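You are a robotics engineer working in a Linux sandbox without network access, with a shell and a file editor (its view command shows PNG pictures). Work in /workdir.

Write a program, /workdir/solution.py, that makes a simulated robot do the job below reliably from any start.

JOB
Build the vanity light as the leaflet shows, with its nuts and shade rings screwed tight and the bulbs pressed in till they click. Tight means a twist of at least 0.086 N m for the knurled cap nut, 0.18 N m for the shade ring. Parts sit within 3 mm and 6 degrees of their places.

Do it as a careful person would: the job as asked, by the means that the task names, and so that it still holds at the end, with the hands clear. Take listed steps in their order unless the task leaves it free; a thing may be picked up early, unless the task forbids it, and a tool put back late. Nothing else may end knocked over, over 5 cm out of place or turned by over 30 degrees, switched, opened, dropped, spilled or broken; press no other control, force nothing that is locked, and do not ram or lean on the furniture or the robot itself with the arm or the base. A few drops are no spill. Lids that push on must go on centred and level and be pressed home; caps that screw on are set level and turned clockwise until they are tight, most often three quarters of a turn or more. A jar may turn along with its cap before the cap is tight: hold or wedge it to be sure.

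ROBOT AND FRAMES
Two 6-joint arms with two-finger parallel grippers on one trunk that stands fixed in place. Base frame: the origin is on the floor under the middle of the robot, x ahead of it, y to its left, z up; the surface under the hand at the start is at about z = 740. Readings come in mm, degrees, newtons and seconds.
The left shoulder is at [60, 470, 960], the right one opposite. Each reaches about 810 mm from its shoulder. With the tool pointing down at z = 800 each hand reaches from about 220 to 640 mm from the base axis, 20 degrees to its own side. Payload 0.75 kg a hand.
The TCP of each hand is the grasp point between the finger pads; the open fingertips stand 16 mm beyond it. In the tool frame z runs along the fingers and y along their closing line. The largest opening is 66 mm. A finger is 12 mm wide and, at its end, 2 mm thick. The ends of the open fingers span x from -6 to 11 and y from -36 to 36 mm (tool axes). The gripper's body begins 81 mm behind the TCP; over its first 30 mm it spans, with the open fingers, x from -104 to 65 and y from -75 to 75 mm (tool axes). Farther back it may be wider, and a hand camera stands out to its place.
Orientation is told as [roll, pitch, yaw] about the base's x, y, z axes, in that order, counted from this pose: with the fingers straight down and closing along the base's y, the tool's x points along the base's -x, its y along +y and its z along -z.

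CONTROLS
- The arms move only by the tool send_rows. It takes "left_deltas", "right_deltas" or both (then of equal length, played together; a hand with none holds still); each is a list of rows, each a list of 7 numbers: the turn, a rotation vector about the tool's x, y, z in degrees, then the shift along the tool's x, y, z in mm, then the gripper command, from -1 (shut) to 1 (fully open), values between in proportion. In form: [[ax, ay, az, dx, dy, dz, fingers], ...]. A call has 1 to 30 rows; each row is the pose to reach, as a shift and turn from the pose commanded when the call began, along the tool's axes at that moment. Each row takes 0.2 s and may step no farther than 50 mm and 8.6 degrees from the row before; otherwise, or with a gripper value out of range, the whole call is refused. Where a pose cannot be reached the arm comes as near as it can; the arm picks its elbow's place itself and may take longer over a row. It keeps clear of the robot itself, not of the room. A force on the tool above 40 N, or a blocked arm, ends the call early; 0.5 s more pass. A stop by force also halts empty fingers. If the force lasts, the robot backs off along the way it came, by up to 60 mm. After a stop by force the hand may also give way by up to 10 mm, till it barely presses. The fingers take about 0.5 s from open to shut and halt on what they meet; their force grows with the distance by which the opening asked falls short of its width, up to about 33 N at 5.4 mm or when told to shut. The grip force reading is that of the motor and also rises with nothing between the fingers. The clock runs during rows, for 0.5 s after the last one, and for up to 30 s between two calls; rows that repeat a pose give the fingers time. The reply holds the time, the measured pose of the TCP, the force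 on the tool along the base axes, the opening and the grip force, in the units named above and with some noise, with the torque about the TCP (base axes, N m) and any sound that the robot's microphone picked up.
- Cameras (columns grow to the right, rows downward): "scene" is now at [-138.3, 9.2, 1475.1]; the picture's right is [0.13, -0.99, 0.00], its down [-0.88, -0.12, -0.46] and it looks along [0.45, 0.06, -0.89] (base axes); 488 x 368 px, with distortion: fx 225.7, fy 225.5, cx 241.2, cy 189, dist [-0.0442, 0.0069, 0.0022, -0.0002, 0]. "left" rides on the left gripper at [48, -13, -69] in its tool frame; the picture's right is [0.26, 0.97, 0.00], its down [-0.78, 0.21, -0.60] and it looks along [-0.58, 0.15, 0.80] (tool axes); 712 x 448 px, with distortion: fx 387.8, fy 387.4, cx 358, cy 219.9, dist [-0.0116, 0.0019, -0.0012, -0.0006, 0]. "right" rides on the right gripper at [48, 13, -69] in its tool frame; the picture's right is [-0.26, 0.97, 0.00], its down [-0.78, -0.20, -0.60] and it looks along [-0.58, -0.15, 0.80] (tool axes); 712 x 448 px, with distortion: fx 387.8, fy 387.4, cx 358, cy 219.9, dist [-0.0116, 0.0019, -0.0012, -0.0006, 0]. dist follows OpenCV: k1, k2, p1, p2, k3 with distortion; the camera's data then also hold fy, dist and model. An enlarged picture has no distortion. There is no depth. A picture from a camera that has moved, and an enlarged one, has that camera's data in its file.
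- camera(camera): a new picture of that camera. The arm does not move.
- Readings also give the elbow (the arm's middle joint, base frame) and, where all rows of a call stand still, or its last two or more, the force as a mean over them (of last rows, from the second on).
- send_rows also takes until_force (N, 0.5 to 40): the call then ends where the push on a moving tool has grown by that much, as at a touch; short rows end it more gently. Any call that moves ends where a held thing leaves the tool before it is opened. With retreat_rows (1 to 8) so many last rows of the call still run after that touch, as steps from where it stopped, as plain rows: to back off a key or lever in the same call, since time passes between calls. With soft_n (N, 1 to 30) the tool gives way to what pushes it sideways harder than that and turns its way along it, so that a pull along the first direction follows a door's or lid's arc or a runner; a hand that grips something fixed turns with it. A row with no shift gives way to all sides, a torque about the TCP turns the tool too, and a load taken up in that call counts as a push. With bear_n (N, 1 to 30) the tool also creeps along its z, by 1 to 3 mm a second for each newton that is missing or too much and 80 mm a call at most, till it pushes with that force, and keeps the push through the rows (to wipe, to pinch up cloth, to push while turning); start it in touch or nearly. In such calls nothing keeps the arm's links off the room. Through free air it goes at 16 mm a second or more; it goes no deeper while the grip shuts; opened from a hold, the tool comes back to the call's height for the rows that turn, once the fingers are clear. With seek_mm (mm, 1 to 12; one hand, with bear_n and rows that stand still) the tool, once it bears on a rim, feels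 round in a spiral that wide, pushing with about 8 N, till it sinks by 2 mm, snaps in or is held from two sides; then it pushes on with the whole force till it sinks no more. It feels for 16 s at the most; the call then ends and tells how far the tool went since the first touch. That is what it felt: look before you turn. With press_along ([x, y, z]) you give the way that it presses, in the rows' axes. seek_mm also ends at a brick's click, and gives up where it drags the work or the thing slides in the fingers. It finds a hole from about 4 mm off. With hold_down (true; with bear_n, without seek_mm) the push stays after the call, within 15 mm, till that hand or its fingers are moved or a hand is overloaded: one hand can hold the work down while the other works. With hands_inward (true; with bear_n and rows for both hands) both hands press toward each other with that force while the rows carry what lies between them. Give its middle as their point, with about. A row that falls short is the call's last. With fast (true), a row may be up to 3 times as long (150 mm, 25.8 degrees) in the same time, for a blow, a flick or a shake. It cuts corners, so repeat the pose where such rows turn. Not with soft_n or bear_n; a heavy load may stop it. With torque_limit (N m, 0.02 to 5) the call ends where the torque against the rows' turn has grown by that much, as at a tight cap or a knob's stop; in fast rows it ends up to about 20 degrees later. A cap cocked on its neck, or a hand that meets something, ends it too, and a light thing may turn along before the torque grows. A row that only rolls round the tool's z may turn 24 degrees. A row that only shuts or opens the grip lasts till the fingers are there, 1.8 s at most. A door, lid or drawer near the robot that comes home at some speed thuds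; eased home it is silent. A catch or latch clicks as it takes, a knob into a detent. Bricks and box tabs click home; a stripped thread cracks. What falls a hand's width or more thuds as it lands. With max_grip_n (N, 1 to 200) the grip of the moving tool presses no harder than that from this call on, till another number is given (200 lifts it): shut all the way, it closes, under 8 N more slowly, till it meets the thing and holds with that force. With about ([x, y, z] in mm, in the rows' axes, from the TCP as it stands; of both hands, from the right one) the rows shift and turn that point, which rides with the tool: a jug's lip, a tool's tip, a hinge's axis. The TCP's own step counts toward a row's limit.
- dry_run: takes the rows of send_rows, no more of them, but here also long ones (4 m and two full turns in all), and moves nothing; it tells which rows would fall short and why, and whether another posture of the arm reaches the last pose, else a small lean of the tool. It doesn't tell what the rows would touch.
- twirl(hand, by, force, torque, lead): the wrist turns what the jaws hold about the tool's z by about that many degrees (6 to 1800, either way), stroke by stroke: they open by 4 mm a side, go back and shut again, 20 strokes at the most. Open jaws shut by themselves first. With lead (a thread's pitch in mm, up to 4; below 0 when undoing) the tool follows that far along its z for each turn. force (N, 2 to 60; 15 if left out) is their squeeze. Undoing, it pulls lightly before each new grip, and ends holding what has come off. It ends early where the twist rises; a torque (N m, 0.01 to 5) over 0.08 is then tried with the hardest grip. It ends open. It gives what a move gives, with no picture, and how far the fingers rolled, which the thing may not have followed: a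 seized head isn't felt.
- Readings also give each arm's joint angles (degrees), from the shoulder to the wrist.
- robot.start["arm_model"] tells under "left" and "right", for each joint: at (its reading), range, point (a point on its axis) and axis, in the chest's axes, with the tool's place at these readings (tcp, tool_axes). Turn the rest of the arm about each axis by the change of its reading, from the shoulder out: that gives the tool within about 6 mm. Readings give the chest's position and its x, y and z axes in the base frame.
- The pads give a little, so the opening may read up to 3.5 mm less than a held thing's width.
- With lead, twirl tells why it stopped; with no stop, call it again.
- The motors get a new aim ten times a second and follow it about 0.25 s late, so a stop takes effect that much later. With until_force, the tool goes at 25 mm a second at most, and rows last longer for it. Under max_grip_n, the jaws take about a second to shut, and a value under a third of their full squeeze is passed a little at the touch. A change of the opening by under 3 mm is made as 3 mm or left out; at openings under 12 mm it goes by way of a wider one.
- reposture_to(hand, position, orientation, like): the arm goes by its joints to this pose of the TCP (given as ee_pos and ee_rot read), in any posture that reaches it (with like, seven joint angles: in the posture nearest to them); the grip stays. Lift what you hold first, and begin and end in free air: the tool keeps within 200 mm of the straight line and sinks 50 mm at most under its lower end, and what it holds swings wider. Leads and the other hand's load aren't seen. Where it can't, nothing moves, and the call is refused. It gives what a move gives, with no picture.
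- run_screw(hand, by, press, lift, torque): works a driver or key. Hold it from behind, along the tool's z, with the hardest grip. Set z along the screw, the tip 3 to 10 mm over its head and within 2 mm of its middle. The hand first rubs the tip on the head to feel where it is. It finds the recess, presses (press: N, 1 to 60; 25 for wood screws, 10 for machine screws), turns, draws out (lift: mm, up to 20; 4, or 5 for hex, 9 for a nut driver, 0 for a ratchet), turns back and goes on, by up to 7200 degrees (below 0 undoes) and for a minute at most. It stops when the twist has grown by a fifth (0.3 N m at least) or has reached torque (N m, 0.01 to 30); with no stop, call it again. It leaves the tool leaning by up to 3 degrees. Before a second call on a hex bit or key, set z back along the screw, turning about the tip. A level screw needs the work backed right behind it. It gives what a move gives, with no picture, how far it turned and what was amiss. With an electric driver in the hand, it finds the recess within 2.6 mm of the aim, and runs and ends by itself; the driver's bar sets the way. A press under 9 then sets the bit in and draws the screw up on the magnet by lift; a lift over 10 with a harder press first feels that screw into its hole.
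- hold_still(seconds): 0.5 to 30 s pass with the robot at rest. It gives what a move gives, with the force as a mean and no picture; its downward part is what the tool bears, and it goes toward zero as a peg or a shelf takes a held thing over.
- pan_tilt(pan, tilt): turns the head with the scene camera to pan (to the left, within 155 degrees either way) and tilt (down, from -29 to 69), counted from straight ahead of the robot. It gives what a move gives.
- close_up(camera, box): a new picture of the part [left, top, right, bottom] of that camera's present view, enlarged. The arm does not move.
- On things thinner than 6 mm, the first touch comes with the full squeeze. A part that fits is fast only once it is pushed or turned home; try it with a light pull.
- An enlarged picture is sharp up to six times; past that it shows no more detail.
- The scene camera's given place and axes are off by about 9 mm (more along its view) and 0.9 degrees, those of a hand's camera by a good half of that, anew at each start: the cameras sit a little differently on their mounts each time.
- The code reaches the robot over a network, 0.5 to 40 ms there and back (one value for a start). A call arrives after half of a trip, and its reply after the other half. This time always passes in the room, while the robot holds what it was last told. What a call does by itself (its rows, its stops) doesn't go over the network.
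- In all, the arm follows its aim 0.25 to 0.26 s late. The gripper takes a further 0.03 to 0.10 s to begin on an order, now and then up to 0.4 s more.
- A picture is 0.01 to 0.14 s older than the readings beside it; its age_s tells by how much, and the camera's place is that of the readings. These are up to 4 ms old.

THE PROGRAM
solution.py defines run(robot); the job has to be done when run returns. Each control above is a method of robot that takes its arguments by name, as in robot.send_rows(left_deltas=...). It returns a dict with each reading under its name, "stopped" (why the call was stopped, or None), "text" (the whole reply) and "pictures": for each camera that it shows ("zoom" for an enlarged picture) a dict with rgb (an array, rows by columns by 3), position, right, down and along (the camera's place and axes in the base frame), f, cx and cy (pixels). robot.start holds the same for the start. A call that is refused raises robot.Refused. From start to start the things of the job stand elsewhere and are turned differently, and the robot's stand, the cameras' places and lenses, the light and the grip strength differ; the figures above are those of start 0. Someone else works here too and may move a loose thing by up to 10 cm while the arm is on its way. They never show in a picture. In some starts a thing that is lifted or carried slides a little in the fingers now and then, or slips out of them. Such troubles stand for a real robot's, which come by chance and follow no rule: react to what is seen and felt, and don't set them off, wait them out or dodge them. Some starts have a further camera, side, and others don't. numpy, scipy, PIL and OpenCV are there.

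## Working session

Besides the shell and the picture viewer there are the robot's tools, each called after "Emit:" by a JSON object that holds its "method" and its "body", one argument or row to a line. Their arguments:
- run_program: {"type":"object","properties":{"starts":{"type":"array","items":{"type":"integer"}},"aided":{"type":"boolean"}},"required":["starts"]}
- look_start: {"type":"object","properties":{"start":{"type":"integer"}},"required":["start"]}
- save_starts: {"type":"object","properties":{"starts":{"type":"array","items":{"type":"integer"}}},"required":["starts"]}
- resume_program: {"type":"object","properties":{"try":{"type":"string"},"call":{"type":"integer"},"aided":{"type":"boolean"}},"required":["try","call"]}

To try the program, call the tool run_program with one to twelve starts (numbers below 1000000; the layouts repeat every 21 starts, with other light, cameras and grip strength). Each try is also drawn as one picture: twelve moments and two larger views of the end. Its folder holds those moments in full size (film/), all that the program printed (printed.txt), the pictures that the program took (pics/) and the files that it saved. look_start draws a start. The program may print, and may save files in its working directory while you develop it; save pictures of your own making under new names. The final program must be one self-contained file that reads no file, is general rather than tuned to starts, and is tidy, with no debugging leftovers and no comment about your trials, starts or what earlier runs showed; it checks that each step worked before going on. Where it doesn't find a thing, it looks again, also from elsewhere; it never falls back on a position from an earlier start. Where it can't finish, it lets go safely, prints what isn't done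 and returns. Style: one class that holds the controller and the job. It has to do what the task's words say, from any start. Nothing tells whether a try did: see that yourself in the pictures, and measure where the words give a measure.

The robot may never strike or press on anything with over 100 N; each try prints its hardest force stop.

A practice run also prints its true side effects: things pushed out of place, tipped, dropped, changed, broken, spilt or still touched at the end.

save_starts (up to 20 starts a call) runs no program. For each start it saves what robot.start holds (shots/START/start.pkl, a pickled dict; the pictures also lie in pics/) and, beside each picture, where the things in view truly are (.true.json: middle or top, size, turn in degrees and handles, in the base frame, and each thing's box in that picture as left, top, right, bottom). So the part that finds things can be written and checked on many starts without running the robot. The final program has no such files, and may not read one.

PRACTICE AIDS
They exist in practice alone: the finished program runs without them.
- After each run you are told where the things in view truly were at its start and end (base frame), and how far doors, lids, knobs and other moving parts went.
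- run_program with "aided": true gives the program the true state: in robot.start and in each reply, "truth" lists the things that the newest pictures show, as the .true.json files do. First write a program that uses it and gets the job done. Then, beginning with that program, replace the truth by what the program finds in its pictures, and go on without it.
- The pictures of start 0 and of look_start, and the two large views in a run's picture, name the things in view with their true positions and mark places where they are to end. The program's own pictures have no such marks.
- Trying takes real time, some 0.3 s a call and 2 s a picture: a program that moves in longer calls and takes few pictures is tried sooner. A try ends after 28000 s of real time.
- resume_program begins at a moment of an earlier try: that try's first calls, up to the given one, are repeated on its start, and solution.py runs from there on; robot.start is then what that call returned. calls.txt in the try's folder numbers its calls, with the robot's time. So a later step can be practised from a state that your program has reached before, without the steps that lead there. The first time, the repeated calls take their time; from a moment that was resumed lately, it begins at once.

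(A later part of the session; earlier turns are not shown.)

```bash
cd /workdir; cat src/vision.py src/arms.py
```

```text
import itertools
import math
import re
from types import SimpleNamespace as Record

import cv2
import numpy as np
from scipy.spatial import ConvexHull
from scipy.spatial.transform import Rotation

cv2.setNumThreads(1)
UP = np.array([0.0, 0.0, 1.0])


# ---------------------------------------------------------------- poses (4 x 4, mm and radians)

def unit(v):
    v = np.asarray(v, float)
    return v / np.maximum(np.linalg.norm(v, axis=-1, keepdims=True), 1e-12)


def turn(rotvec):
    return cv2.Rodrigues(np.asarray(rotvec, float))[0]


def rotvec(R):
    return Rotation.from_matrix(R[:3, :3]).as_rotvec()


def pose(position=(0, 0, 0), R=None):
    T = np.eye(4)
    T[:3, 3] = position
    if R is not None:
        T[:3, :3] = R[:3, :3]
    return T


def inverse(T):
    return np.linalg.inv(T)


def carry(T, points):
    return np.asarray(points, float) @ T[:3, :3].T + T[:3, 3]


def shifted(T, by):
    return pose(T[:3, 3] + by, T)


def swing(a, b):
    """The smallest rotation that takes direction a to direction b."""
    a, b = unit(a), unit(b)
    axis = np.cross(a, b)
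    if np.linalg.norm(axis) < 1e-9 and a @ b < 0:
        axis = np.cross(a, np.eye(3)[np.argmin(abs(a))])
        return turn(unit(axis) * math.pi)
    return turn(unit(axis) * math.atan2(np.linalg.norm(axis), a @ b))


def degrees_between(a, b):
    return math.degrees(math.acos(np.clip(unit(a) @ unit(b), -1, 1)))


def difference(A, B):
    """Shift and rotation vector from pose B to pose A, in their common frame."""
    return np.r_[A[:3, 3] - B[:3, 3], rotvec(A[:3, :3] @ B[:3, :3].T)]


def moved(T, step):
    """The inverse of difference: T shifted, and turned about its own origin."""
    return pose(T[:3, 3] + step[:3], turn(step[3:]) @ T[:3, :3])


def lever(arm):
    """Takes a shift and turn at one point to the shift and turn at another, arm away from it."""
    B = np.eye(6)
    B[:3, 3:] = np.cross(np.eye(3), arm).T
    return B


def too_long(rows):
    """Whether any of these rows steps farther than a plain row may."""
    rows = np.vstack([np.zeros(7), rows])
    turns = Rotation.from_rotvec(rows[:, :3], degrees=True)
    return (np.linalg.norm(np.diff(rows[:, 3:6], axis=0), axis=1).max() > 49.5
            or np.degrees((turns[:-1].inv() * turns[1:]).magnitude()).max() > 8.5)


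# ---------------------------------------------------------------- shapes

def lathe(profile, rims, walls, balls=()):
    """A solid of revolution about z. The profile (r, z) runs anticlockwise; rims lists the corners that show
    as edges, walls the segments whose outline shows, balls the heights and radii of its spheres."""
    P = np.array(profile, float)
    D = np.roll(P, -1, 0) - P
    N = unit(np.c_[D[:, 1], -D[:, 0]])
    return Record(kind="lathe", P=P, D=D, N=N, rims=list(rims), walls=list(walls), balls=list(balls),
                  middle=np.array([0, 0, (P[:, 1].min() + P[:, 1].max()) / 2]),
                  size=math.hypot(P[:, 0].max(), np.ptp(P[:, 1]) / 2))


def block(length, width, low, high, holes=(), feet=True):
    """A box along y, with round holes (y, radius) in its top."""
    x, y = width / 2, length / 2
    ring = [(-x, -y), (x, -y), (x, y), (-x, y)]
    lines = []
    for a, b in zip(ring, ring[1:] + ring[:1]):
        lines += [((*a, high), (*b, high)), ((*a, low), (*a, high))]
        if feet:
            lines.append(((*a, low), (*b, low)))
    return Record(kind="block", lines=np.array(lines, float), holes=list(holes), top=high,
                  normals=np.r_[np.eye(3), -np.eye(3)], offsets=np.array([x, y, high, x, y, -low]),
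                  middle=np.array([0, 0, (low + high) / 2]), size=math.hypot(x, y, (high - low) / 2))


def hull(corners, lines=()):
    """A convex solid; lines are the pairs of corners whose edge shows."""
    corners = np.array(corners, float)
    faces = np.unique(ConvexHull(corners).equations.round(6), axis=0)
    middle = (corners.min(0) + corners.max(0)) / 2
    return Record(kind="block", lines=corners[np.array(lines, int).reshape(-1, 2)], holes=[], normals=faces[:, :3],
                  offsets=-faces[:, 3], middle=middle, size=np.linalg.norm(corners - middle, axis=1).max())


def blank(shape):
    """A solid that hides others but shows no edges."""
    return Record(**{**vars(shape), "rims": [], "walls": [], "balls": [], "lines": [], "holes": []})


def circle(radius, step):
    a = np.linspace(0, 2 * math.pi, int(np.clip(2 * math.pi * radius / step, 12, 120)), endpoint=False)
    return np.c_[np.cos(a), np.sin(a), 0 * a], np.c_[-np.sin(a), np.cos(a), 0 * a]


def outline(shape, eye, step):
    """Points on a shape's edges as seen from eye: places, tangents and the way out of the solid."""
    found = []
    if shape.kind == "block":
        for a, b in shape.lines:
            n = max(int(np.linalg.norm(b - a) / (1.5 * step)), 1)
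            X = a + (b - a) * ((np.arange(n) + 0.5) / n)[:, None]
            found.append((X, np.tile(unit(b - a), (n, 1)), 0 * X))
        for y, radius in shape.holes:
            out, along = circle(radius, step)
            found.append((out * radius + [0, y, shape.top], along, 0 * out))
    else:
        for i in shape.rims:
            (r, z), n = shape.P[i], unit(shape.N[i] + shape.N[i - 1])
            out, along = circle(r, step)
            found.append((out * r + [0, 0, z], along, out * n[0] + UP * n[1]))
        for z, radius in shape.balls:
            sine, R = radius / max(np.linalg.norm(eye - UP * z), radius), swing(UP, eye - UP * z)
            out, along = circle(radius, step)
            out = (out * math.sqrt(1 - sine ** 2) + UP * sine) @ R.T
            found.append((UP * z + out * radius, along @ R.T, out))
        reach, bearing = math.hypot(eye[0], eye[1]), math.atan2(eye[1], eye[0])
        for i in shape.walls:
            n = max(int(round(np.linalg.norm(shape.D[i]) / step)), 1)
            r, z = (shape.P[i] + shape.D[i] * ((np.arange(n) + 0.5) / n)[:, None]).T
            nr, nz = shape.N[i]
            c = (nr * r - nz * (eye[2] - z)) / (nr * reach + 1e-9)
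            r, z, c = (v[abs(c) < 0.97] for v in (r, z, c))
            for side in (1, -1):
                a = bearing + side * np.arccos(c)
                out = np.c_[np.cos(a), np.sin(a), 0 * a]
                X, N = out * r[:, None] + UP * z[:, None], out * nr + UP * nz
                found.append((X, unit(np.cross(N, eye - X)), N))
    return [np.concatenate(v) for v in zip(*found)] if found else [np.zeros((0, 3))] * 3


def hides(shape, points, eye):
    """Which points the shape hides from eye (all in the shape's frame)."""
    hidden = np.zeros(len(points), bool)
    rays = unit(eye - points)
    to = shape.middle - points
    along = np.maximum((to * rays).sum(1), 0)
    near = np.linalg.norm(to - rays * along[:, None], axis=1) < shape.size + 1
    X, V = points[near], rays[near]
    if shape.kind == "block":
        rate = V @ shape.normals.T
        t = (shape.offsets - 0.3 - X @ shape.normals.T) / np.where(abs(rate) < 1e-9, 1e-9, rate)
        hidden[near] = np.where(rate < 0, t, 0).max(1, initial=0) < np.where(rate >= 0, t, 1e9).min(1, initial=1e9)
        return hidden
    r0, z0 = shape.P.T
    dr, dz = shape.D.T
    dz = np.where(abs(dz) < 1e-3, 1e-3, dz)
    s0, s1 = (X[:, 2:] - z0) / dz, V[:, 2:] / dz
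    p, q = r0 + dr * s0, dr * s1
    a = (V[:, :2] ** 2).sum(1)[:, None] - q * q
    b = (X[:, :2] * V[:, :2]).sum(1)[:, None] - p * q
    root = b * b - a * ((X[:, :2] ** 2).sum(1)[:, None] - p * p)
    for sign in (1, -1):
        t = (sign * np.sqrt(abs(root)) - b) / np.where(abs(a) < 1e-12, 1e-12, a)
        s = s0 + s1 * t
        hidden[near] |= ((root > 0) & (t > 0) & (s >= 0) & (s <= 1)).any(1)
    return hidden


# ---------------------------------------------------------------- pictures

def smoothed(rgb):
    return cv2.GaussianBlur(np.log(rgb.astype(np.float32) + 25), (0, 0), 0.8)


def view_of(picture):
    """A picture made ready for edge finding. T is the camera's pose: x right, y down, z along."""
    u, _, vt = np.linalg.svd(np.array([picture[k] for k in ("right", "down", "along")], float).T)
    rgb = np.asarray(picture["rgb"])
    return Record(T=pose(picture["position"], u @ vt), rgb=rgb, image=smoothed(rgb), size=np.array(rgb.shape[1::-1]),
                  f=np.array([picture["f"], picture.get("fy", picture["f"])], float),
                  c=np.array([picture["cx"], picture["cy"]], float),
                  dist=np.array(picture.get("dist", np.zeros(5)), float))


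def pixels(view, X):
    """Where points given in the camera's frame show in the picture."""
    depth = np.maximum(X[..., 2], 1e-3)
    x, y = np.clip(X[..., 0] / depth, -2, 2), np.clip(X[..., 1] / depth, -2, 2)
    k1, k2, p1, p2, k3 = view.dist
    s = x * x + y * y
    k = 1 + s * (k1 + s * (k2 + s * k3))
    return np.stack([x * k + 2 * p1 * x * y + p2 * (s + 2 * x * x),
                     y * k + 2 * p2 * x * y + p1 * (s + 2 * y * y)], -1) * view.f + view.c


def project(view, X):
    return pixels(view, carry(inverse(view.T), X))


def on_level(view, uv, z):
    """Where the rays through pixels meet the level z."""
    K = np.array([[view.f[0], 0, view.c[0]], [0, view.f[1], view.c[1]], [0, 0, 1]])
    xy = cv2.undistortPoints(np.asarray(uv, float).reshape(-1, 1, 2), K, view.dist)[:, 0]
    rays = np.c_[xy, np.ones(len(xy))] @ view.T[:3, :3].T
    return (view.T[:3, 3] + rays * ((z - view.T[2, 3]) / rays[:, 2:])).reshape(np.shape(uv)[:-1] + (3,))


def sample(image, uv):
    uv = np.asarray(uv, np.float32)
    flat = uv.reshape(-1, uv.shape[-2], 2)
    values = [cv2.remap(image, part, None, cv2.INTER_LINEAR, borderMode=cv2.BORDER_REPLICATE)
              for part in np.array_split(flat, len(flat) // 30000 + 1)]
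    return np.concatenate(values).reshape(uv.shape[:-1] + image.shape[2:])


def edges_of(view, solids, screens=(), spacing=5.0):
    """The visible edge points of solids, a list of (shape, pose), with their pixels and normals there.
    Points that fall together in the picture count once."""
    eye, found = view.T[:3, 3], []
    for shape, T in solids:
        own = carry(inverse(T), eye)
        distance = max(np.linalg.norm(own - shape.middle) - 0.5 * min(shape.size, 100), 40)
        X, along, out = outline(shape, own, spacing * distance / view.f[0])
        found.append((carry(T, X), along @ T[:3, :3].T, out @ T[:3, :3].T))
    X, along, out = (np.concatenate(v) for v in zip(*found))
    owner = np.repeat(np.arange(len(found)), [len(points) for points, _, _ in found])
    C = carry(inverse(view.T), X)
    uv = pixels(view, C)
    keep = (C[:, 2] > 20) & (uv > 4).all(1) & (uv < view.size - 5).all(1)
    for shape, T in list(solids) + list(screens):
        back = inverse(T)
        keep[keep] = ~hides(shape, carry(back, (X + 0.4 * out)[keep]), carry(back, eye))
    keep = np.flatnonzero(keep)
    keep = keep[np.unique(uv[keep] // (spacing / 2) @ [1, 1e4], return_index=True)[1]]
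    X, uv = X[keep], uv[keep]
    tangent = unit(project(view, X + 0.1 * along[keep]) - uv)
    return Record(X=X, uv=uv, normal=np.c_[-tangent[:, 1], tangent[:, 0]], tangent=tangent, owner=owner[keep])


def edge_strength(view, edges, reach):
    """The picture's contrast across each edge point, at each whole pixel up to reach to both sides."""
    steps = np.arange(-reach - 1, reach + 2)[None, :, None]
    line = edges.uv[:, None] + steps * edges.normal[:, None]
    colour = sum(sample(view.image, line + k * edges.tangent[:, None]) for k in (-1.5, 0, 1.5)) / 3
    return np.sqrt((((colour[:, 2:] - colour[:, :-2]) / 2) ** 2).mean(-1))


def edge_peaks(view, edges, reach):
    """For each edge point, the offsets (pixels) of the picture's edges near it and their worth (0 to 1)."""
    s = edge_strength(view, edges, reach + 1)
    left, mid, right = s[:, :-2], s[:, 1:-1], s[:, 2:]
    offset = np.arange(-reach, reach + 1) + np.clip((right - left) / (2 * np.maximum(2 * mid - left - right, 1e-9)),
                                                    -0.5, 0.5)
    worth = mid ** 2 / (mid ** 2 + 0.025 ** 2) * ((mid >= left) & (mid > right) & (mid > 0.008))
    return offset, worth


def normal_rows(view, edges, origin):
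    """How each edge point moves across its edge (pixels) as its body shifts, or turns about origin."""
    C = carry(inverse(view.T), edges.X)
    n = edges.normal * view.f
    g = np.c_[n, -(n * C[:, :2]).sum(1) / C[:, 2]] / C[:, 2:] @ view.T[:3, :3].T
    return np.c_[g, np.cross(edges.X - origin, g)]


def fit_body(views, solids, T, spread, screens=(), reaches=(10, 6, 3, 2), prior=None, trust=None):
    """Moves a body (solids posed in its frame, now at T) till its edges lie on those of the pictures.
    spread is the 6 x 6 covariance of the prior pose, in the terms of difference(). trust weighs the solids."""
    prior = T if prior is None else prior
    trust = np.ones(len(solids)) if trust is None else trust
    stiffness = np.linalg.inv(spread)
    result = Record(T=T, score=0.0, count=0, information=np.zeros((6, 6)))
    for reach in reaches:
        found = []
        for view in views:
            edges = edges_of(view, [(s, T @ P) for s, P in solids], list(screens) + getattr(view, "screens", []))
            if len(edges.X):
                found.append((normal_rows(view, edges, T[:3, 3]), *edge_peaks(view, edges, reach + 2),
                              trust[edges.owner]))
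        if sum(len(rows) for rows, *_ in found) < 8:
            return Record(T=T, score=0.0, count=0, information=np.zeros((6, 6)))
        J, offset, worth, trusted = (np.concatenate(v) for v in zip(*found))
        known, step = difference(T, prior), np.zeros(6)
        for width in np.geomspace(reach * 0.6, max(reach * 0.25, 0.7), 5):
            miss = offset - (J @ step)[:, None]
            vote = worth * np.exp(-0.5 * (miss / width) ** 2)
            total = vote.sum(1)
            target = (vote * offset).sum(1) / np.maximum(total, 1e-9)
            weight = trusted * total / (total + 0.15) * np.minimum(total + 0.2, 1) / (2.0 * max(width, 1))
            information = J.T @ (J * weight[:, None])
            step = np.linalg.solve(information + stiffness, J.T @ (weight * target) - stiffness @ known)
        T = moved(T, step)
        miss = offset - (J @ step)[:, None]
        score = np.average((worth * np.exp(-0.5 * miss ** 2)).max(1), weights=trusted)
        result = Record(T=T, score=float(score), count=len(J), information=information)
    return result


def blur_of(fit):
    """The covariance of a fitted pose."""
    return 2 * np.linalg.inv(fit.information + 1e-6 * np.eye(6))


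def spread_of(shift, degrees):
    return np.diag(np.r_[np.broadcast_to(shift, 3), np.radians(np.broadcast_to(degrees, 3))] ** 2)


def edge_maps(image, slack):
    """For each of eight directions, how clearly an edge with that normal passes within slack pixels."""
    gx, gy = (cv2.Sobel(image, cv2.CV_32F, i, 1 - i, ksize=3, scale=1 / 8) for i in (1, 0))
    xx, xy, yy = ((a * b).mean(-1) for a, b in ((gx, gx), (gx, gy), (gy, gy)))
    total, maps = xx + yy + 1e-9, []
    disc = cv2.getStructuringElement(cv2.MORPH_ELLIPSE, (2 * slack + 1,) * 2)
    for a in np.arange(8) * math.pi / 8:
        c, s = np.float32(math.cos(a)), np.float32(math.sin(a))
        across = c * c * xx + 2 * c * s * xy + s * s * yy
        clear = across / (across + np.float32(0.03 ** 2)) * (across / total) ** 4
        maps.append(cv2.GaussianBlur(cv2.dilate(clear, disc), (0, 0), 0.5 + 0.5 * slack))
    return np.array(maps)


def direction_bins(normals):
    return np.round(np.arctan2(normals[:, 1], normals[:, 0]) / (math.pi / 8)).astype(int) % 8


def best_places(score, count, apart):
    """The (row, column) of the highest peaks of a score map."""
    score, found = score.copy(), []
    for _ in range(count):
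        row, column = np.unravel_index(np.argmax(score), score.shape)
        if score[row, column] < -0.5:
            break
        found.append((row, column))
        score[max(row - apart, 0):row + apart + 1, max(column - apart, 0):column + apart + 1] = -1
    return found


def view_maps(view):
    """The edge maps of a view, at half its size."""
    if not hasattr(view, "maps"):
        view.maps = edge_maps(cv2.resize(view.image, None, fx=0.5, fy=0.5, interpolation=cv2.INTER_AREA), 1)
    return view.maps


def unexplained(view, solids):
    """A copy of a view whose edge maps lack the edges of these solids."""
    maps, edges = view_maps(view), edges_of(view, solids, view.screens, 2)
    known, (u, v) = np.zeros(maps.shape, np.uint8), (edges.uv / 2).astype(int).T
    known[(direction_bins(edges.normal) + [[-1], [0], [1]]) % 8, v, u] = 1
    known = [cv2.dilate(layer, np.ones((7, 7), np.uint8)) for layer in known]
    return Record(**{**vars(view), "maps": np.where(known, np.minimum(maps, 0.25), maps)})


def scored_shifts(view, edges, radius, count):
    """The shifts in the picture, up to radius pixels, under which the edge points fit it best, with their scores."""
    r = int(radius / 2) + 1
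    corners = np.round(edges.uv / 2 - 0.25).astype(int) - r
    low, high = corners.min(0), corners.max(0) + 2 * r + 1
    maps = view_maps(view)[:, max(low[1], 0):high[1], max(low[0], 0):high[0]]
    before = np.maximum(-low, 0)
    maps = np.pad(maps, [(0, 0), *zip(before[::-1], (high - low - before)[::-1] - maps.shape[1:])],
                  constant_values=0.25)
    score = np.zeros((2 * r + 1,) * 2, np.float32)
    for k, (u, v) in zip(direction_bins(edges.normal), corners - low):
        score += maps[k, v:v + 2 * r + 1, u:u + 2 * r + 1]
    return [(score[row, column] / len(edges.uv), 2.0 * np.array([column - r, row - r]))
            for row, column in best_places(score, count, 4)]


# ---------------------------------------------------------------- the arms

DOWN = np.diag([-1.0, 1.0, -1.0])
UPPER_ARM, ELBOW_OFFSET, FOREARM, HAND = 300.0, 60.0, 300.0, 199.7
LIMITS = np.radians([[-170, -100, 8, -120, 11, -170], [170, 69.8, 165, 120, 122, 170]])
REACH = 597.0
LEAST_STEP = np.radians([0.05, 0.15, 0.15, 0.05, 0.05, 0.1])
LOST = np.radians([1.0, 2.2, 2.2, 1.5, 1.5, 2.0])
OPENING, FINGERTIP = 66.0, 16.0
# What is unknown about an arm: its joints' zeros, the place of its foot, and that of its fingers.
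ARM_SPREAD = np.r_[np.radians([1.0, 1.0, 1.0, 2.5, 2.0, 2.0]), [5, 3, 1], np.radians([0.25] * 3),
                   [0.7, 0.4, 0.8], np.radians([0.3] * 3)]


def spins(axis, angles):
    """Rotations about x, y or z (0, 1, 2), for one angle or many."""
    i, j = (axis + 1) % 3, (axis + 2) % 3
    R = np.zeros(np.shape(angles) + (3, 3))
    R[..., axis, axis] = 1
    R[..., i, i] = R[..., j, j] = np.cos(angles)
    R[..., j, i] = np.sin(angles)
    R[..., i, j] = -R[..., j, i]
    return R


def forward(q):
    """The tool's pose, counted from the shoulder, for one set of joint angles or many."""
    upper = spins(2, q[..., 0]) @ spins(1, q[..., 1])
    fore = upper @ spins(1, q[..., 2])
    T = np.tile(np.eye(4), q.shape[:-1] + (1, 1))
    T[..., :3, :3] = fore @ spins(2, q[..., 3]) @ spins(1, q[..., 4]) @ spins(2, q[..., 5])
    T[..., :3, 3] = upper @ [ELBOW_OFFSET, 0, UPPER_ARM] + FOREARM * fore[..., 2] + HAND * T[..., :3, 2]
    return T


def jacobian(q):
    """How the tool shifts and turns with each joint."""
    frames, R = [], np.eye(3)
    for axis, angle in zip((2, 1, 1, 2, 1, 2), q):
        R = R @ spins(axis, angle)
        frames.append(R)
    elbow = frames[1] @ [ELBOW_OFFSET, 0, UPPER_ARM]
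    wrist = elbow + frames[2][:, 2] * FOREARM
    axes = np.array([frame[:, axis] for frame, axis in zip(frames, (2, 1, 1, 2, 1, 2))])
    levers = wrist + R[:, 2] * HAND - np.array([0 * wrist, 0 * wrist, elbow, wrist, wrist, wrist])
    return np.vstack([np.cross(axes, levers).T, axes.T])


def backward(T):
    """The joint angles for one tool pose or many, and the wrist's distance from the shoulder."""
    wrist = T[..., :3, 3] - HAND * T[..., :3, 2]
    distance = np.linalg.norm(wrist, axis=-1)
    upper, lean = math.hypot(UPPER_ARM, ELBOW_OFFSET), math.atan2(ELBOW_OFFSET, UPPER_ARM)
    bend = np.arccos(np.clip((distance ** 2 - upper ** 2 - FOREARM ** 2) / (2 * upper * FOREARM), -1, 0.995))
    waist = np.arctan2(wrist[..., 1], wrist[..., 0])
    shoulder = np.arccos(wrist[..., 2] / distance) - np.arctan2(FOREARM * np.sin(bend), upper + FOREARM * np.cos(bend))
    R = np.swapaxes(spins(2, waist) @ spins(1, shoulder + bend), -1, -2) @ T[..., :3, :3]
    return np.stack([waist, shoulder - lean, bend + lean, np.arctan2(R[..., 1, 2], R[..., 0, 2]),
                     np.arccos(np.clip(R[..., 2, 2], -1, 1)), np.arctan2(R[..., 2, 1], -R[..., 2, 0])], -1), distance


def friction(q):
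    """How far each joint's command leads it while it turns down (first row) or up (second row)."""
    reach = np.hypot(*forward(q)[:2, 3]) / 460
    return np.radians([[-0.17, -0.25 - 2.2 * reach, -0.8, -0.2, -0.35, -0.25],
                       [0.17, -0.35 * reach, 0.2, 0.2, 0.28, 0.25]])


def camera_mount(side):
    """The hand camera's pose in the tool's frame, as drawn."""
    along = unit([-0.5777, 0.153 * side, 0.8018])
    right = unit(np.cross(along, UP))
    return pose([48, -13 * side, -69], np.c_[right, np.cross(along, right), along])


def fingers(gap, grown=0.0):
    """The ends of both fingers as solids in the tool's frame."""
    solids = []
    for side in (-1, 1):
        corners = [(x + grown * np.sign(x - 4), side * (gap / 2 + y), z)
                   for z, xs, ys in ((16.0 + grown, (9.2, -0.8), (-grown, 1.65 + grown)),
                                     (-29.0, (18.2, -16.5), (4.4 - grown, 21.6 + grown))) for y in ys for x in xs]
        solids.append(hull(corners, [(0, 1), (2, 6), (1, 5), (0, 4), (0, 2)]))
    return solids


def finger_screens(gap):
    """Solids that cover all of the fingers that the hand's camera sees."""
    roots = [hull([(x, side * (gap / 2 + y), z) for y in (3.5, 26)
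                   for x, z in ((19, -29), (-18, -29), (32, -45), (32, -70), (-33, -70))]) for side in (-1, 1)]
    return fingers(gap, 0.8) + roots


def finger_points(gap):
    """Points along the edges of both fingers, in the tool's frame."""
    tip, knuckle, root = ([(x, gap / 2 + y, z) for x in xs for y in ys] for xs, ys, z in (
        ((-0.8, 9.2), (0, 1.65), 16), ((-21.5, 18.2), (4.4, 21.6), -29), ((-41, 32), (4.4, 34), -70)))
    points = np.r_[np.linspace(tip, knuckle, 6), np.linspace(knuckle, root, 4)[1:]].reshape(-1, 3)
    return np.r_[points, points * [1, -1, 1]]


def box_points(xs, ys, zs, step):
    """A grid of points that fills a box."""
    spans = [np.linspace(low, high, math.ceil((high - low) / step) + 1) for low, high in (xs, ys, zs)]
    return np.stack(np.meshgrid(*spans, indexing="ij"), -1).reshape(-1, 3)


# The finger rail, the camera, the motor's housing and the wrist.
BODY = np.r_[box_points((-22, 22), (-75, 75), (-106, -81), 25), box_points((38, 63), (-24, 24), (-113, -63), 25),
             box_points((-104, -54), (-25, 25), (-148, -98), 25), box_points((-35, 35), (-35, 35), (-200, -130), 35)]
```

```bash
cd /workdir; cat src/things.py src/job.py
```

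```text
# ---------------------------------------------------------------- the things (each from the middle of its foot)

def arc(radius, height, middle, first, count):
    return [(radius * math.cos(a), middle + height * math.sin(a)) for a in np.radians(np.linspace(first, 90, count))]


def tube(outer, inner, height):
    return lathe([(inner, 0), (outer, 0), (outer, height), (inner, height)], [0, 1, 2, 3], [1])


TABLE, MAT = 740.0, 749.0
SOCKETS, STUDS = (-140.0, 0.0, 140.0), (-70.0, 70.0)
SOCKET_TOP, STUD_TOP, BAR_TOP = 80.0, 49.5, 38.0
SOCKET = lathe([(0, 33.8), (16, 33.8), (16, 78), (14.2, 80), (11.8, 80), (10.4, 78.4), (10.4, 68.2), (0, 68.2)],
               [1, 2, 5, 6], [1])
STUD = lathe([(0, 33.8), (2.4, 33.8), (2.4, 48.5), (0, 48.5)], [2], [1])
WOOD, PLATE = block(447.3, 98.5, 0, 15.5), block(398, 46.4, 15.5, 33.8)
FIXTURE = ([(WOOD, pose()), (PLATE, pose())] + [(SOCKET, pose([0, y, 0])) for y in SOCKETS]
           + [(STUD, pose([0, y, 0])) for y in STUDS])
GLOBE = 51.6
SHAPES = {
    "bar": block(410, 56, 0, 22, holes=[(y, 17.0) for y in SOCKETS] + [(y, 3.6) for y in STUDS]),
    "nut": lathe([(0, 8), (2.6, 8), (2.6, 1.2), (3.8, 0), (8.85, 0)] + arc(8.85, 6.5, 13.5, 0, 16), [2, 3, 4, 5],
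                 range(4, 20)),
    "cup": lathe([(16.5, 0), (22, 0), (26.9, 7), (26.9, 17.5), (16.5, 17.5)], [0, 1, 3, 4], [1, 2]),
    "gasket": lathe([(16.7, 0), (25.1, 0), (25.1, 4), (16.7, 4)], [1, 2, 3], [1]),
    "shade": lathe([(17, 0), (30, 0), (42, 6), (51.7, 14), (58.8, 24), (61.4, 33.8), (58.5, 33.8), (55.8, 24), (48.2, 15),
                    (39, 8), (29, 4.4), (17, 4.4)], [0, 5, 11], [2, 3, 4]),
    "ring": tube(22.7, 17.6, 19.6),
    "bulb": lathe([(0, 0), (8.5, 0), (10, 1.5), (10, 12), (13.5, 12), (13.7, 23.7)] + arc(22.5, 22.5, GLOBE, -46.5, 15),
                  [1, 4, 6], [2, 4, 5], [(GLOBE, 22.5)]),
}
BALL = lathe(arc(22.5, 22.5, GLOBE, -90, 13), [], [], [(GLOBE, 22.5)])
STAND = tube(17.5, 11.5, 14)
PEG = lathe([(0, 0), (20.5, 0), (20.5, 8), (15.3, 8), (15.3, 14), (0, 14)], [], [])


def skin(shape, step):
    """Points on a shape's surface, or for a box on its top and bottom."""
    if shape.kind == "block":
        low, high = shape.lines.min((0, 1)), shape.lines.max((0, 1))
        return np.concatenate([box_points((low[0], high[0]), (low[1], high[1]), (z, z), step)
                               for z in (low[2], high[2])])
    profile = np.concatenate([np.linspace(p, p + d, math.ceil(np.linalg.norm(d) / step), endpoint=False)
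                              for p, d in zip(shape.P, shape.D)])
    return np.concatenate([circle(r, step)[0] * r + UP * z for r, z in profile])


def across(height, pitches, pad=(3.0, FINGERTIP), cost=0.0):
    """Grips across a round part. The point pad (x, z) of the fingers comes to lie at that height of its axis;
    a pitch above zero leans the tool so that its camera is on top."""
    return [Record(T=pose(UP * height, spins(1, math.radians(pitch)) @ DOWN) @ pose([-pad[0], 0, -pad[1]]), cost=cost)
            for pitch in pitches]


def by_rim(depth, pitches):
    """Grips across a flat ring, with the lowest corner of the fingertips that far below its foot."""
    shifts = np.clip(0.1 * np.array(pitches), -2, 2)
    return [across((5 - abs(shift)) * math.sin(math.radians(abs(pitch))) - depth, [pitch], (4.2 - shift, FINGERTIP))[0]
            for pitch, shift in zip(pitches, shifts)]


def by_wall(radius, height, lean, cost, pitch=0):
    """Grips on a wall that leans outward, with the camera to either side."""
    R, height = spins(1, math.radians(pitch)) @ DOWN, height + 5 * math.sin(math.radians(abs(pitch)))
    return [Record(T=pose([radius, 0, height], spins(1, math.radians(lean)) @ spins(2, side * math.pi / 2) @ R)
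                   @ pose([-4, 0, -FINGERTIP]), cost=cost) for side in (1, -1)]


def holds(opening, gaps, grips, squashes=False):
    """Gives grips the fingers' gap on the way to the part, and its range on it."""
    return [Record(opening=opening, gaps=gaps, squashes=squashes, **vars(grip)) for grip in grips]


def regrip(grip, T):
    return Record(**{**vars(grip), "T": T})


PITCHES = (0, 10, -10, 20, -20, 28, -28, 35, -35, 42, -42, 48, -48)
FLAT = (80, -80, 90, -90, 100, -100, 110, -110, 120, -120, 130, -130)
STEEP = (53, -53, 58, -58, 62, -62, 66, -66, 70, -70, 75, -75)
# In the leaflet's order. posts: where along the fixture the parts go. entry, caught, rest, seat: the heights of a
# part's foot where it meets its post, below which it is safely on it, where it is let go, and where it ends.
# top: the height at which it is pushed home. tilt: how far it is tipped as it is put on.
KINDS = {
    "bar": Record(posts=(0.0,), entry=59.5, caught=24.0, rest=16.0, seat=16.0, top=BAR_TOP, tilt=0,
                  grips=holds(66, (50, 60), [Record(T=pose(UP * 22, spins(2, math.pi / 2) @ DOWN), cost=0.0)])),
    "nut": Record(posts=STUDS, entry=STUD_TOP, caught=45.2, rest=43.0, seat=BAR_TOP, top=None, tilt=0,
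                  grips=holds(32, (12, 21.5), across(5, PITCHES) + across(10, PITCHES, cost=1.5) + across(7, STEEP + FLAT, (3, 13), 1.0))),
    "cup": Record(posts=SOCKETS, entry=SOCKET_TOP, caught=67.0, rest=BAR_TOP, seat=BAR_TOP, top=55.5, tilt=0,
                  grips=holds(66, (44, 57), across(9, PITCHES) + across(9, STEEP, cost=1.0))),
    "gasket": Record(posts=SOCKETS, entry=SOCKET_TOP + 3, caught=86.0, rest=80.0, seat=55.5, top=59.5, tilt=-10,
                     grips=holds(20, (4, 11), [grip for pitch in (0, 10, -10, 20, -20, 28, -28) for grip in by_wall(20.9, -3, 0, 0.0, pitch)])),
    "shade": Record(posts=SOCKETS, entry=SOCKET_TOP, caught=68.0, rest=59.5, seat=59.5, top=64.0, tilt=0,
                    grips=holds(20, (1, 8), by_wall(57.3, 23.7, 18, 0.0) + by_wall(55.2, 21.0, 30, 2.0) + by_wall(55.2, 22.0, 42, 6.0))),
    "ring": Record(posts=SOCKETS, entry=SOCKET_TOP, caught=75.5, rest=71.0, seat=64.0, top=None, tilt=0,
                   grips=holds(59, (38, 49), across(8, PITCHES) + across(12, PITCHES[5:] + STEEP, cost=1.5))),
    "bulb": Record(posts=SOCKETS, entry=SOCKET_TOP, caught=76.0, rest=71.0, seat=68.2, top=None, tilt=0,
                   grips=holds(58, (38, 48.5), across(GLOBE, (0, -10, -20, -30, -37, -44, -51, -58, -65, -77, -90, -102, -114), (3, 8))
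                               + across(GLOBE, (30, 40, 50, 60), (3, 8), 6.0))),
}
# A gasket stays round only when it is held by its wall, for which a peg or socket in it leaves no room.
RIM_GRIPS = holds(63, (15, 52), by_rim(5.0, PITCHES), squashes=True)
# grip: the usual and the greatest height of the fingertips above the foot. turns: about how many degrees it takes
# to the seat, with a grip of squeeze N. stop: the growth of the torque that ends a stroke there. tight: the reading
# that proves the part tight, with the wrist's friction and a margin (N m), which is neared by step degrees.
THREADS = {"nut": Record(grip=(5.0, 11.0), opening=28, width=16.9, turns=2240, squeeze=15, stop=0.08, tight=0.18,
                         step=5.0),
           "ring": Record(grip=(6.0, 15.0), opening=55, width=44.1, turns=1100, squeeze=10, stop=0.14, tight=0.3,
                          step=2.5)}
# The ranges of lightness and yellowness that colour_of() gives for each kind.
COLOURS = {"bar": ((-0.6, 0.6), (0.1, 0.7)), "nut": ((-0.75, -0.05), (0, 0.85)), "cup": ((-0.7, 0.45), (0, 0.78)),
           "gasket": ((-1.4, -0.25), (-0.1, 0.65)), "shade": ((0, 0.8), (-0.1, 0.35)),
           "ring": ((-0.8, 0.3), (0.7, 1.9)),
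           "bulb": ((-0.25, 0.7), (0, 0.5))}
# The mat and what is fixed on it, from the fixture's place at the start. The leaflet stands behind the mat,
# and a wall runs along the table's left side.
MAT_SIDES, LEAFLET_SIDES, TABLE_SIDES = ((-160, 180), (-475, 475)), ((252, 420), (-222, 222)), ((-205, 330),
                                                                                                (-700, 700))
TRUNK_SIDES, TRUNK_TOP = ((100, 172), (-620, 620)), 885.0
BESIDE_MAT, WALL_SIDES, WALL_TOP = ((-110, 130), (525, 590)), ((-500, 600), (735, 1200)), 1300.0
ON_MAT = [(STAND, pose([x, 440, 0])) for x in (-75, 10, 95)] + [(PEG, pose([130, y, 0])) for y in (45, 125, 205)]
MAP_CORNER, MAP_SIZE, CELL = np.array([100, -800]), (420, 950), 2.0
SHADES_ON = [Record(kind="shade", T=pose([0, y, KINDS["shade"].seat]), slot=True) for y in SOCKETS]
STAND_OFF, RELAY_COST, EASE = 60.0, 8.0, math.radians(0.27)
# The tilts at which a part may come to lie when it has fallen, and the turns of those that may land upside down.
TOPPLES = {"nut": (90,), "cup": (90, 180), "ring": (35, 60, 85), "bulb": (50, 77, 105, 130)}
UPENDED = {kind: pose(2 * SHAPES[kind].middle, spins(0, math.pi)) for kind in ("cup", "ring")}
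ASKEW = spread_of([10, 10, 8], [12, 12, 15])
TILES = ((0, 0, 364, 229), (348, 0, 712, 229), (174, 200, 538, 429))


def cells(X):
    """The cells of the height map that points lie over."""
    return tuple(np.clip(((X[..., k] - MAP_CORNER[k]) / CELL).astype(int), 0, MAP_SIZE[k] - 1) for k in (0, 1))


def overlap(heights, poses, points):
    """For each pose, how deep the lowest of the points that it carries lies in a height map."""
    X = points @ np.swapaxes(poses[..., :3, :3], -1, -2) + poses[..., None, :3, 3]
    return (heights[cells(X)] - X[..., 2]).max(-1)


def inside(X, sides, margin=0.0):
    (x0, x1), (y0, y1) = sides
    return (X[..., 0] > x0 - margin) & (X[..., 0] < x1 + margin) & (X[..., 1] > y0 - margin) & (X[..., 1] < y1 + margin)


def lying(kind, place, heading):
    """The pose of a round part that lies on its side over a place, with its top toward heading."""
    shape, over = SHAPES[kind], BALL if kind == "bulb" else SHAPES[kind]
    R = spins(2, heading) @ spins(1, math.radians(77 if kind == "bulb" else 90))
    low = (shape.P[:, 1] * R[2, 2] - shape.P[:, 0] * abs(R[2, 0])).min()
    return pose(place - R @ over.middle * [1, 1, 0] - UP * low, R)


def tilted(tilts, count):
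    """Turns by each of these tilts (degrees), toward that many sides."""
    return np.array([pose(R=turn(R[:, 0] * math.radians(tilt))) for tilt in tilts
                     for R in spins(2, np.arange(count if tilt % 180 else 1) * 2 * math.pi / count)])


def fallen(kind, places, heights, topple):
    """The poses of a part that has fallen over places of a height map: toppled by that many degrees,
    or with no topple as low as a tilt lets it lie."""
    shape, poses = SHAPES[kind], []
    turns = (tilted([topple], 12) if topple else tilted(range(0, 49, 6), 16)) @ pose(-shape.middle)
    points = skin(shape, shape.size / 6)
    for place in places:
        lifts = overlap(heights, pose(place) @ turns, points)
        poses += [shifted(turns[k], place + UP * lifts[k])
                  for k in (range(len(turns)) if topple else [np.argmin(lifts)])]
    return poses


def lean_of(T):
    """How far a tool's pose leans from pointing straight down, in degrees."""
    return degrees_between(T[:3, 2], -UP)


def backed(T, distance):
    """Poses of the tool drawn back along its fingers. One that leans far is also righted about the fingertips,
    which keeps the wrist bent."""
    righting = np.clip(np.arccos(np.clip(-T[..., 2, 2:3], -1, 1)) - 0.7, 0, 0.23) * distance / STAND_OFF
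    T = T @ pose([0, 0, FINGERTIP - distance])
    T[..., :3, :3] = Rotation.from_rotvec(unit(np.cross(T[..., :3, 2], -UP)) * righting).as_matrix() @ T[..., :3, :3]
    return T @ pose([0, 0, -FINGERTIP])


def tipped(kind, grip):
    """A part's pose over its resting one when it is let go. It may tip a little, so that the hand leans less."""
    tilt = math.radians(np.clip(lean_of(grip.T) - 35, 0, 25))
    return pose(UP * SHAPES[kind].size * math.sin(tilt), turn(unit(np.cross(grip.T[:3, 2], -UP)) * tilt))


def colour_of(view, shape, T, screens):
    """A solid's lightness against what is round it, its yellowness, and the lightness of what is round it
    against the bright parts of the picture, all as logarithms."""
    eye = view.T[:3, 3]
    X = carry(T, skin(shape, shape.size / 5))
    X = X + 0.8 * unit(eye - X)
    around = carry(T, shape.middle) + circle(shape.size, 3)[0] @ view.T[:3, :3].T * (1.15 * shape.size + 4)
    colours = []
    for points, solids in ((X, [(shape, T)] + screens), (around, view.screens)):
        uv = project(view, points)
        keep = (uv > 0).all(1) & (uv < view.size - 1).all(1)
        for solid, P in solids:
            keep[keep] = ~hides(solid, carry(inverse(P), points[keep]), carry(inverse(P), eye))
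        colours.append(np.median(sample(view.image, uv[keep]) if keep.any() else view.image[::8, ::8].reshape(-1, 3),
                                 0))
    own, ground = colours
    return np.array([own[1] - ground[1], own[0] - own[2], ground[1] - np.percentile(view.image[::8, ::8, 1], 85)])


class Hitch(Exception):
    """A step went wrong and has to be tried again."""


class VanityLight:
    """Builds the vanity light. Poses are in the base frame, as the calibrated arms know it."""

    def __init__(self, robot):
        self.robot = robot
        self.arms = [self.new_arm("left", 1), self.new_arm("right", -1)]
        self.clicks = 0
        self.take_readings(robot.start)
        self.fixture = self.mat = None
        self.doubt = np.diag(np.r_[ARM_SPREAD, ARM_SPREAD, np.zeros(6)] ** 2)
        self.doubt[36:, 36:] = np.kron(np.ones((2, 2)), np.diag([100, 100, 0.3]) ** 2)
        self.parts, self.phantoms, self.last_seen, self.lost = [], [], [], []
        self.survey_lines = itertools.cycle([(235, 1100), (290, 1060), (250, 1020)])
        self.slots = [Record(kind=kind, y=y, part=None, done=False, clicks=0) for kind in KINDS
                      for y in KINDS[kind].posts]

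    # ------------------------------------------------------------ where the arms are

    def new_arm(self, name, side):
        start = self.robot.start
        shoulder = np.array(start["arm_model"][name]["point"][1]) + np.round(start["chest position"])
        arm = Record(name=name, side=side, shoulder=shoulder, error=np.zeros(18), mount=camera_mount(side),
                     lead=np.zeros((2, 6)), way=np.ones(6, int), aim=None, sure=False, opening=OPENING,
                     held=None, parked=False, blocked=[])
        view = view_of(start["pictures"][name])
        arm.lens = Record(f=view.f, c=view.c, dist=view.dist, size=view.size)
        return arm

    @staticmethod
    def told_pose(arm, reply):
        R = Rotation.from_euler("xyz", reply[arm.name + "_ee_rot"], degrees=True).as_matrix()
        return pose(reply[arm.name + "_ee_pos"], R @ DOWN)

    def take_readings(self, reply):
        self.reply = reply
        self.clicks += bool(re.search("heard:.*(snap|click)", reply["text"]))
        for arm in self.arms:
            arm.q = backward(shifted(self.told_pose(arm, reply), -arm.shoulder))[0]
            arm.gap = reply[arm.name + "_finger_gap"]
            if reply["stopped"]:
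                arm.aim, arm.sure = arm.q, False
            elif arm.aim is None or re.search(arm.name + " (hand out of reach|tool went since)", reply["text"]):
                arm.aim, arm.sure = arm.q + self.lead(arm, arm.q), False

    def take_bearings(self):
        """After a call that broke off it is not known where the arms were told to go."""
        for arm in self.arms:
            arm.aim = None
        self.take_readings(self.robot.hold_still(seconds=0.5))

    @staticmethod
    def tool(arm, q=None):
        """The pose of the fingers at the joint readings q (one set or many), or at the present ones."""
        e = arm.error
        return pose(arm.shoulder + e[6:9],
                    turn(e[9:12])) @ forward((arm.q if q is None else q) + e[:6]) @ moved(pose(), e[12:])

    @staticmethod
    def joints(arm, T):
        """The inverse of tool(), with the wrist's distance from the shoulder."""
        e = arm.error
        q, distance = backward(inverse(pose(arm.shoulder + e[6:9], turn(e[9:12]))) @ T @ inverse(moved(pose(), e[12:])))
        return q - e[:6], distance

    def sighting_model(self, view):
        """How the fixture, as a view shows it, moves with the unknowns (both arms' errors, the fixture's and
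        the mat's place), and the scatter that they do not explain."""
        arm, p = view.arm, view.tool[:3, 3]
        first, out = 18 * (arm.side < 0), lever(self.fixture[:3, 3] - p)
        J = np.zeros((6, 42))
        J[:, first:first + 18] = out @ np.hstack([jacobian(view.q + arm.error[:6]), lever(p - arm.shoulder),
                                                  np.kron(np.eye(2), view.tool[:3, :3])])
        J[[0, 1, 5], [36, 37, 38]] = -1
        return J, out @ spread_of([0.35, 0.35, 0.7], 0.15) @ out.T

    def unsettle_fixture(self, shift, degrees):
        """The fixture stands loose; after a touch its place is less sure."""
        self.doubt[36:39, 36:39] += np.diag([shift, shift, math.radians(degrees)]) ** 2

    def unsettle_arm(self, arm, share):
        """Adds that share of the first doubt about an arm's errors."""
        self.doubt[:36, :36] += np.diag(np.kron([arm.side > 0, arm.side < 0], share * ARM_SPREAD) ** 2)

    def surprise(self, view, fit):
        """How unlikely a fit of the fixture is by what is known, as a chi-square."""
        (J, scatter), miss = self.sighting_model(view), difference(self.fixture, fit.T)
        return miss @ np.linalg.solve(J @ self.doubt @ J.T + scatter + blur_of(fit), miss)

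    def calibrate(self, view, fit):
        """An iterated Kalman step: corrects the arm's errors and the fixture's place by a fit of the fixture."""
        seen, total, miss = inverse(view.tool) @ fit.T, np.zeros(42), difference(self.fixture, fit.T)
        self.unsettle_arm(view.arm, 0.03)
        surprise = self.surprise(view, fit)  #dbg
        if self.surprise(view, fit) > 25:
            self.unsettle_fixture(max(5.0, np.linalg.norm(miss[:2])), max(1.0, abs(math.degrees(miss[5]))))
        told = difference(fit.T @ inverse(self.fixture) @ view.tool, view.tool) * D6  #dbg
        for _ in range(3):
            J, scatter = self.sighting_model(view)
            gain = self.doubt @ J.T @ np.linalg.inv(J @ self.doubt @ J.T + scatter + blur_of(fit))
            step = gain @ (difference(self.fixture, view.tool @ seen) + J @ total) - total
            total += step
            for k, arm in enumerate(self.arms):
                arm.error = arm.error + step[18 * k:18 * k + 18]
            self.fixture = moved(self.fixture, np.r_[step[36:38], 0, 0, 0, step[38]])
            self.placed(view)
        was, self.mat = self.mat, moved(self.mat, np.r_[total[39:41], 0, 0, 0, total[41]])
        for part in self.parts:
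            part.T = part.T if part.slot else self.mat @ inverse(was) @ part.T
        self.doubt -= gain @ J @ self.doubt
        self.doubt = (self.doubt + self.doubt.T) / 2
        self.note('    calib %.2f n%d chi %.0f' % (fit.score, fit.count, surprise), told, 'fixture', total[36:39] * [1, 1, 57.3])  #dbg

    # ------------------------------------------------------------ moving

    def lead(self, arm, q):
        """How far the joints' commands must lead them, going the way that they last went."""
        return (friction(q) + arm.lead)[arm.way, range(6)]

    def jump(self, arm, T):
        """Goes to T by the joints. From then on the commanded pose is known, which rows count from."""
        q = self.joints(arm, T)[0]
        arm.way = (q > arm.q).astype(int)
        arm.aim, arm.sure = q + self.lead(arm, q), True
        aim = shifted(forward(arm.aim), arm.shoulder)
        angles = Rotation.from_matrix(aim[:3, :3] @ DOWN).as_euler("xyz", degrees=True)
        self.take_readings(self.robot.reposture_to(hand=arm.name, position=aim[:3, 3].tolist(),
                                                   orientation=angles.tolist()))
        if not self.reply["stopped"]:
            self.take_readings(self.robot.hold_still(seconds=0.5))
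        self.feel_loads()

    def rows_for(self, arm, path):
        """Rows that carry the soft joints along a path of (joint readings, opening) in spite of their friction."""
        back, last, rows = inverse(forward(arm.aim)), arm.q, []
        arm.asked = np.zeros(6, bool)
        for q, opening in path:
            if q is not None:
                go = abs(q - last) > np.where((q > last) == arm.way, 0.3, 1) * LEAST_STEP
                arm.way = np.where(go, q > last, arm.way)
                arm.aim = np.where(go, q + self.lead(arm, q), arm.aim)
                arm.asked |= go
                last = np.where(go, q, last)
            T, arm.opening = back @ forward(arm.aim), arm.opening if opening is None else opening
            rows.append(np.r_[np.degrees(rotvec(T)), T[:3, 3], 2 * arm.opening / OPENING - 1])
        return rows

    def follow(self, *moves, free=True, **options):
        """Plays paths, given as pairs of arm and path, together. A move through free air must run to its end,
        and teaches the joints' friction."""
        length = max(len(path) for _, path in moves)
        for first in range(0, length, 30):
            rows = {arm.name + "_deltas": np.array(self.rows_for(arm, (path + [(None, None)] * length)[first:min(first + 30, length)]))
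                    for arm, path in moves}
            pace = {"fast": True} if any(map(too_long, rows.values())) else {}
            self.take_readings(self.robot.send_rows(**{k: v.tolist() for k, v in rows.items()}, **pace, **options))
            self.feel_loads()
            if self.reply["stopped"] or "out of reach" in self.reply["text"]:
                if free:
                    for arm, path in moves:
                        arm.blocked += [q for q, _ in path[-1:] if q is not None]
                    raise Hitch("a move was cut short: " + (self.reply["stopped"] or "out of reach"))
                return
        for arm, _ in moves if free else ():
            surprise = arm.aim - arm.q - self.lead(arm, arm.q)
            arm.sure = arm.sure and (abs(surprise * arm.asked) < LOST).all()
            if not arm.sure: self.note('    UNSURE', np.degrees(surprise))  #dbg
            if arm.sure and self.joints(arm, self.tool(arm))[1] < 550:
                arm.lead[arm.way, range(6)] += 0.15 * np.clip(surprise, -0.006, 0.006) * arm.asked

    def holds_load(self, arm):
        return arm.gap > arm.held.grip.gaps[0] and self.reply[arm.name + "_grasp_force"] > 4

    def feel_loads(self):
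        for arm in self.arms:
            if arm.held and not self.holds_load(arm):
                part = arm.held.part
                self.take_readings(self.robot.hold_still(seconds=1.0))
                if self.holds_load(arm):
                    raise Hitch(f"the {part.kind} slid in the fingers")
                part.T, arm.held = self.pose_of(part), None
                self.forget(part)
                raise Hitch(f"the {part.kind} slipped out of the fingers")

    def paced(self, arm, joints, pace=1.0, ease=True):
        """A path of evenly paced rows along a chain of joint readings, easing out at its end."""
        T = self.tool(arm, joints)
        turns = Rotation.from_matrix(np.swapaxes(T[:-1, :3, :3], 1, 2) @ T[1:, :3, :3]).magnitude()
        times = np.max([np.linalg.norm(np.diff(T[:, :3, 3], axis=0), axis=1) / 60, turns / 0.33,
                        abs(np.diff(joints, axis=0)).max(1) / 0.4], 0) / pace
        times = np.r_[0, np.cumsum(times + 1e-6)]
        end = times[-1] - ease * min(0.2, 0.3 * times[-1])
        at = np.r_[np.linspace(0, end, math.ceil(end) + 1)[1:], [times[-1]] * ease]
        return [(q, None) for q in np.transpose([np.interp(at, times, angles) for angles in joints.T])]

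    def straight(self, arm, *poses, pace=1.0, ease=True):
        """A path in straight lines through poses. A first row takes up the joints' slack, so that the tool
        sets out the right way."""
        poses = [self.tool(arm)] + list(poses)
        chain = [moved(a, difference(b, a) * t) for a, b in zip(poses, poses[1:]) for t in (0.25, 0.5, 0.75, 1)]
        joints = self.joints(arm, np.array(poses[:1] + chain))[0]
        slack = np.clip(joints[1] - arm.q, -1.1 * LEAST_STEP, 1.1 * LEAST_STEP)
        turns_back = (slack[1] > 0) != arm.way[1]
        return [(arm.q + slack, None)] * int(turns_back) + self.paced(arm, joints, pace, ease)

    def go(self, arm, *poses, pace=1.0, **options):
        self.follow((arm, self.straight(arm, *poses, pace=pace)), **options)

    def grip(self, arm, opening, **options):
        self.follow((arm, [(None, opening)]), **options)

    def relax(self, arm, q, opening, **options):
        """Commands each joint to the middle of its friction at q, where it neither creeps nor pushes, and sets the grip."""
        aim = q + (friction(q) + arm.lead).mean(0)
        T = inverse(forward(arm.aim)) @ forward(aim)
        rows = [[*np.degrees(rotvec(T)), *T[:3, 3], 2 * gap / OPENING - 1] for gap in (arm.opening, opening)]
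        arm.aim, arm.opening = aim, opening
        self.take_readings(self.robot.send_rows(**{arm.name + "_deltas": np.array(rows).tolist()}, **options))

    def raised(self, arm, T, height):
        """The joints for T raised by that much, and drawn in if it would be out of reach."""
        wrist = T[:3, 3] - HAND * T[:3, 2] + UP * height - arm.shoulder
        shift = UP * height - unit(wrist) * max(np.linalg.norm(wrist) - 585, 0) * (height > 0)
        return np.clip(self.joints(arm, shifted(T, shift))[0], *LIMITS) if height else self.joints(arm, T)[0]

    def fly(self, arm, T, opening=None):
        """Goes to T in an arc that keeps the hand and its load clear of everything."""
        for other in self.arms:
            if other is not arm and not other.parked:
                other.parked = arm.parked = True
                self.fly(other, self.parking(other))
                other.parked = True
        arm.parked = False
        points = np.r_[BODY, finger_points(max(arm.gap, opening or 0))]
        if arm.held:
            points = np.r_[points, carry(arm.held.T, skin(SHAPES[arm.held.part.kind], 14))]
        ground, heights = np.maximum(self.relief(self.standing()).wide, MAT + 15), (0, 30, 60, 100, 160)
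        ups, downs = ([self.raised(arm, P, height) for height in heights] for P in (self.tool(arm), T))
        ways = self.tool(arm, np.linspace(np.array(ups)[:, None], np.array(downs)[None], 18))
        want = np.maximum(overlap(ground, ways, points) + 25, 0)
        cost = want.max(0) + want.mean(0) + 0.04 * np.add.outer(heights, heights)
        up, down = np.unravel_index(np.argmin(cost), cost.shape)
        stops = [arm.q, ups[up], downs[down], downs[0]]
        legs = self.paced(arm, np.concatenate([np.linspace(a, b, 6) for a, b in zip(stops, stops[1:])]))
        path = [(q, opening) for q, _ in legs]
        if not arm.sure:
            self.follow((arm, path[:-1] or [(None, opening)]))
            self.jump(arm, T)
        else:
            self.follow((arm, path))

    @staticmethod
    def parking(arm):
        return pose(arm.shoulder + [290, 0, 20], DOWN)

    def wrist_step(self, arm, point, shift, along=np.zeros(6)):
        """The step of the joints that shifts a point of the tool's frame that far in the level. The wrist makes it,
        while the other joints step by along."""
        J = (lever(self.tool(arm)[:3, :3] @ point) @ jacobian(arm.q + arm.error[:6]))[:2]
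        step = np.array(along)
        step[3:] = np.linalg.solve(J[:, 3:].T @ J[:, 3:] + 400 * np.eye(3), J[:, 3:].T @ (shift[:2] - J @ along))
        return step

    def settle(self, arm, goal, point, within, tries=3):
        """Brings a point of the tool's frame to where it lies at the pose goal, most exactly in the level.
        The wrist does the fine part."""
        for attempt in range(tries + 1):
            T = self.tool(arm)
            miss = difference(goal @ pose(point), T @ pose(point))
            off = np.linalg.norm(miss[:2])
            self.note('    settle', miss * D6)  #dbg
            miss[2] *= not -2.5 < miss[2] < 4.5
            if np.linalg.norm(miss[:3]) > (25 if attempt < tries else 7):
                arm.sure = False
                raise Hitch("the hand did not get to its place")
            if off < within * (1 + 0.15 * attempt) and not miss[2] or attempt == tries:
                return
            J = lever(T[:3, :3] @ point) @ jacobian(arm.q + arm.error[:6])
            weight = 1 / np.array([0.1, 0.1, 1.3, 0.012, 0.012, 0.012])
            for joints in ([3, 4], [0, 4], [3, 4, 5], [0, 3, 4, 5], [0, 1, 3, 4, 5], [0, 2, 3, 4, 5],
                           [0, 1, 2, 3, 4, 5]):
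                step = np.zeros(6)
                step[joints] = np.linalg.lstsq(weight[:, None] * J[:, joints], weight * miss, rcond=None)[0]
                if np.linalg.norm(weight * (miss - J @ step)) < 1.8:
                    break
            self.follow((arm, [(arm.q + np.clip(step, -0.06, 0.06), None)]))
```

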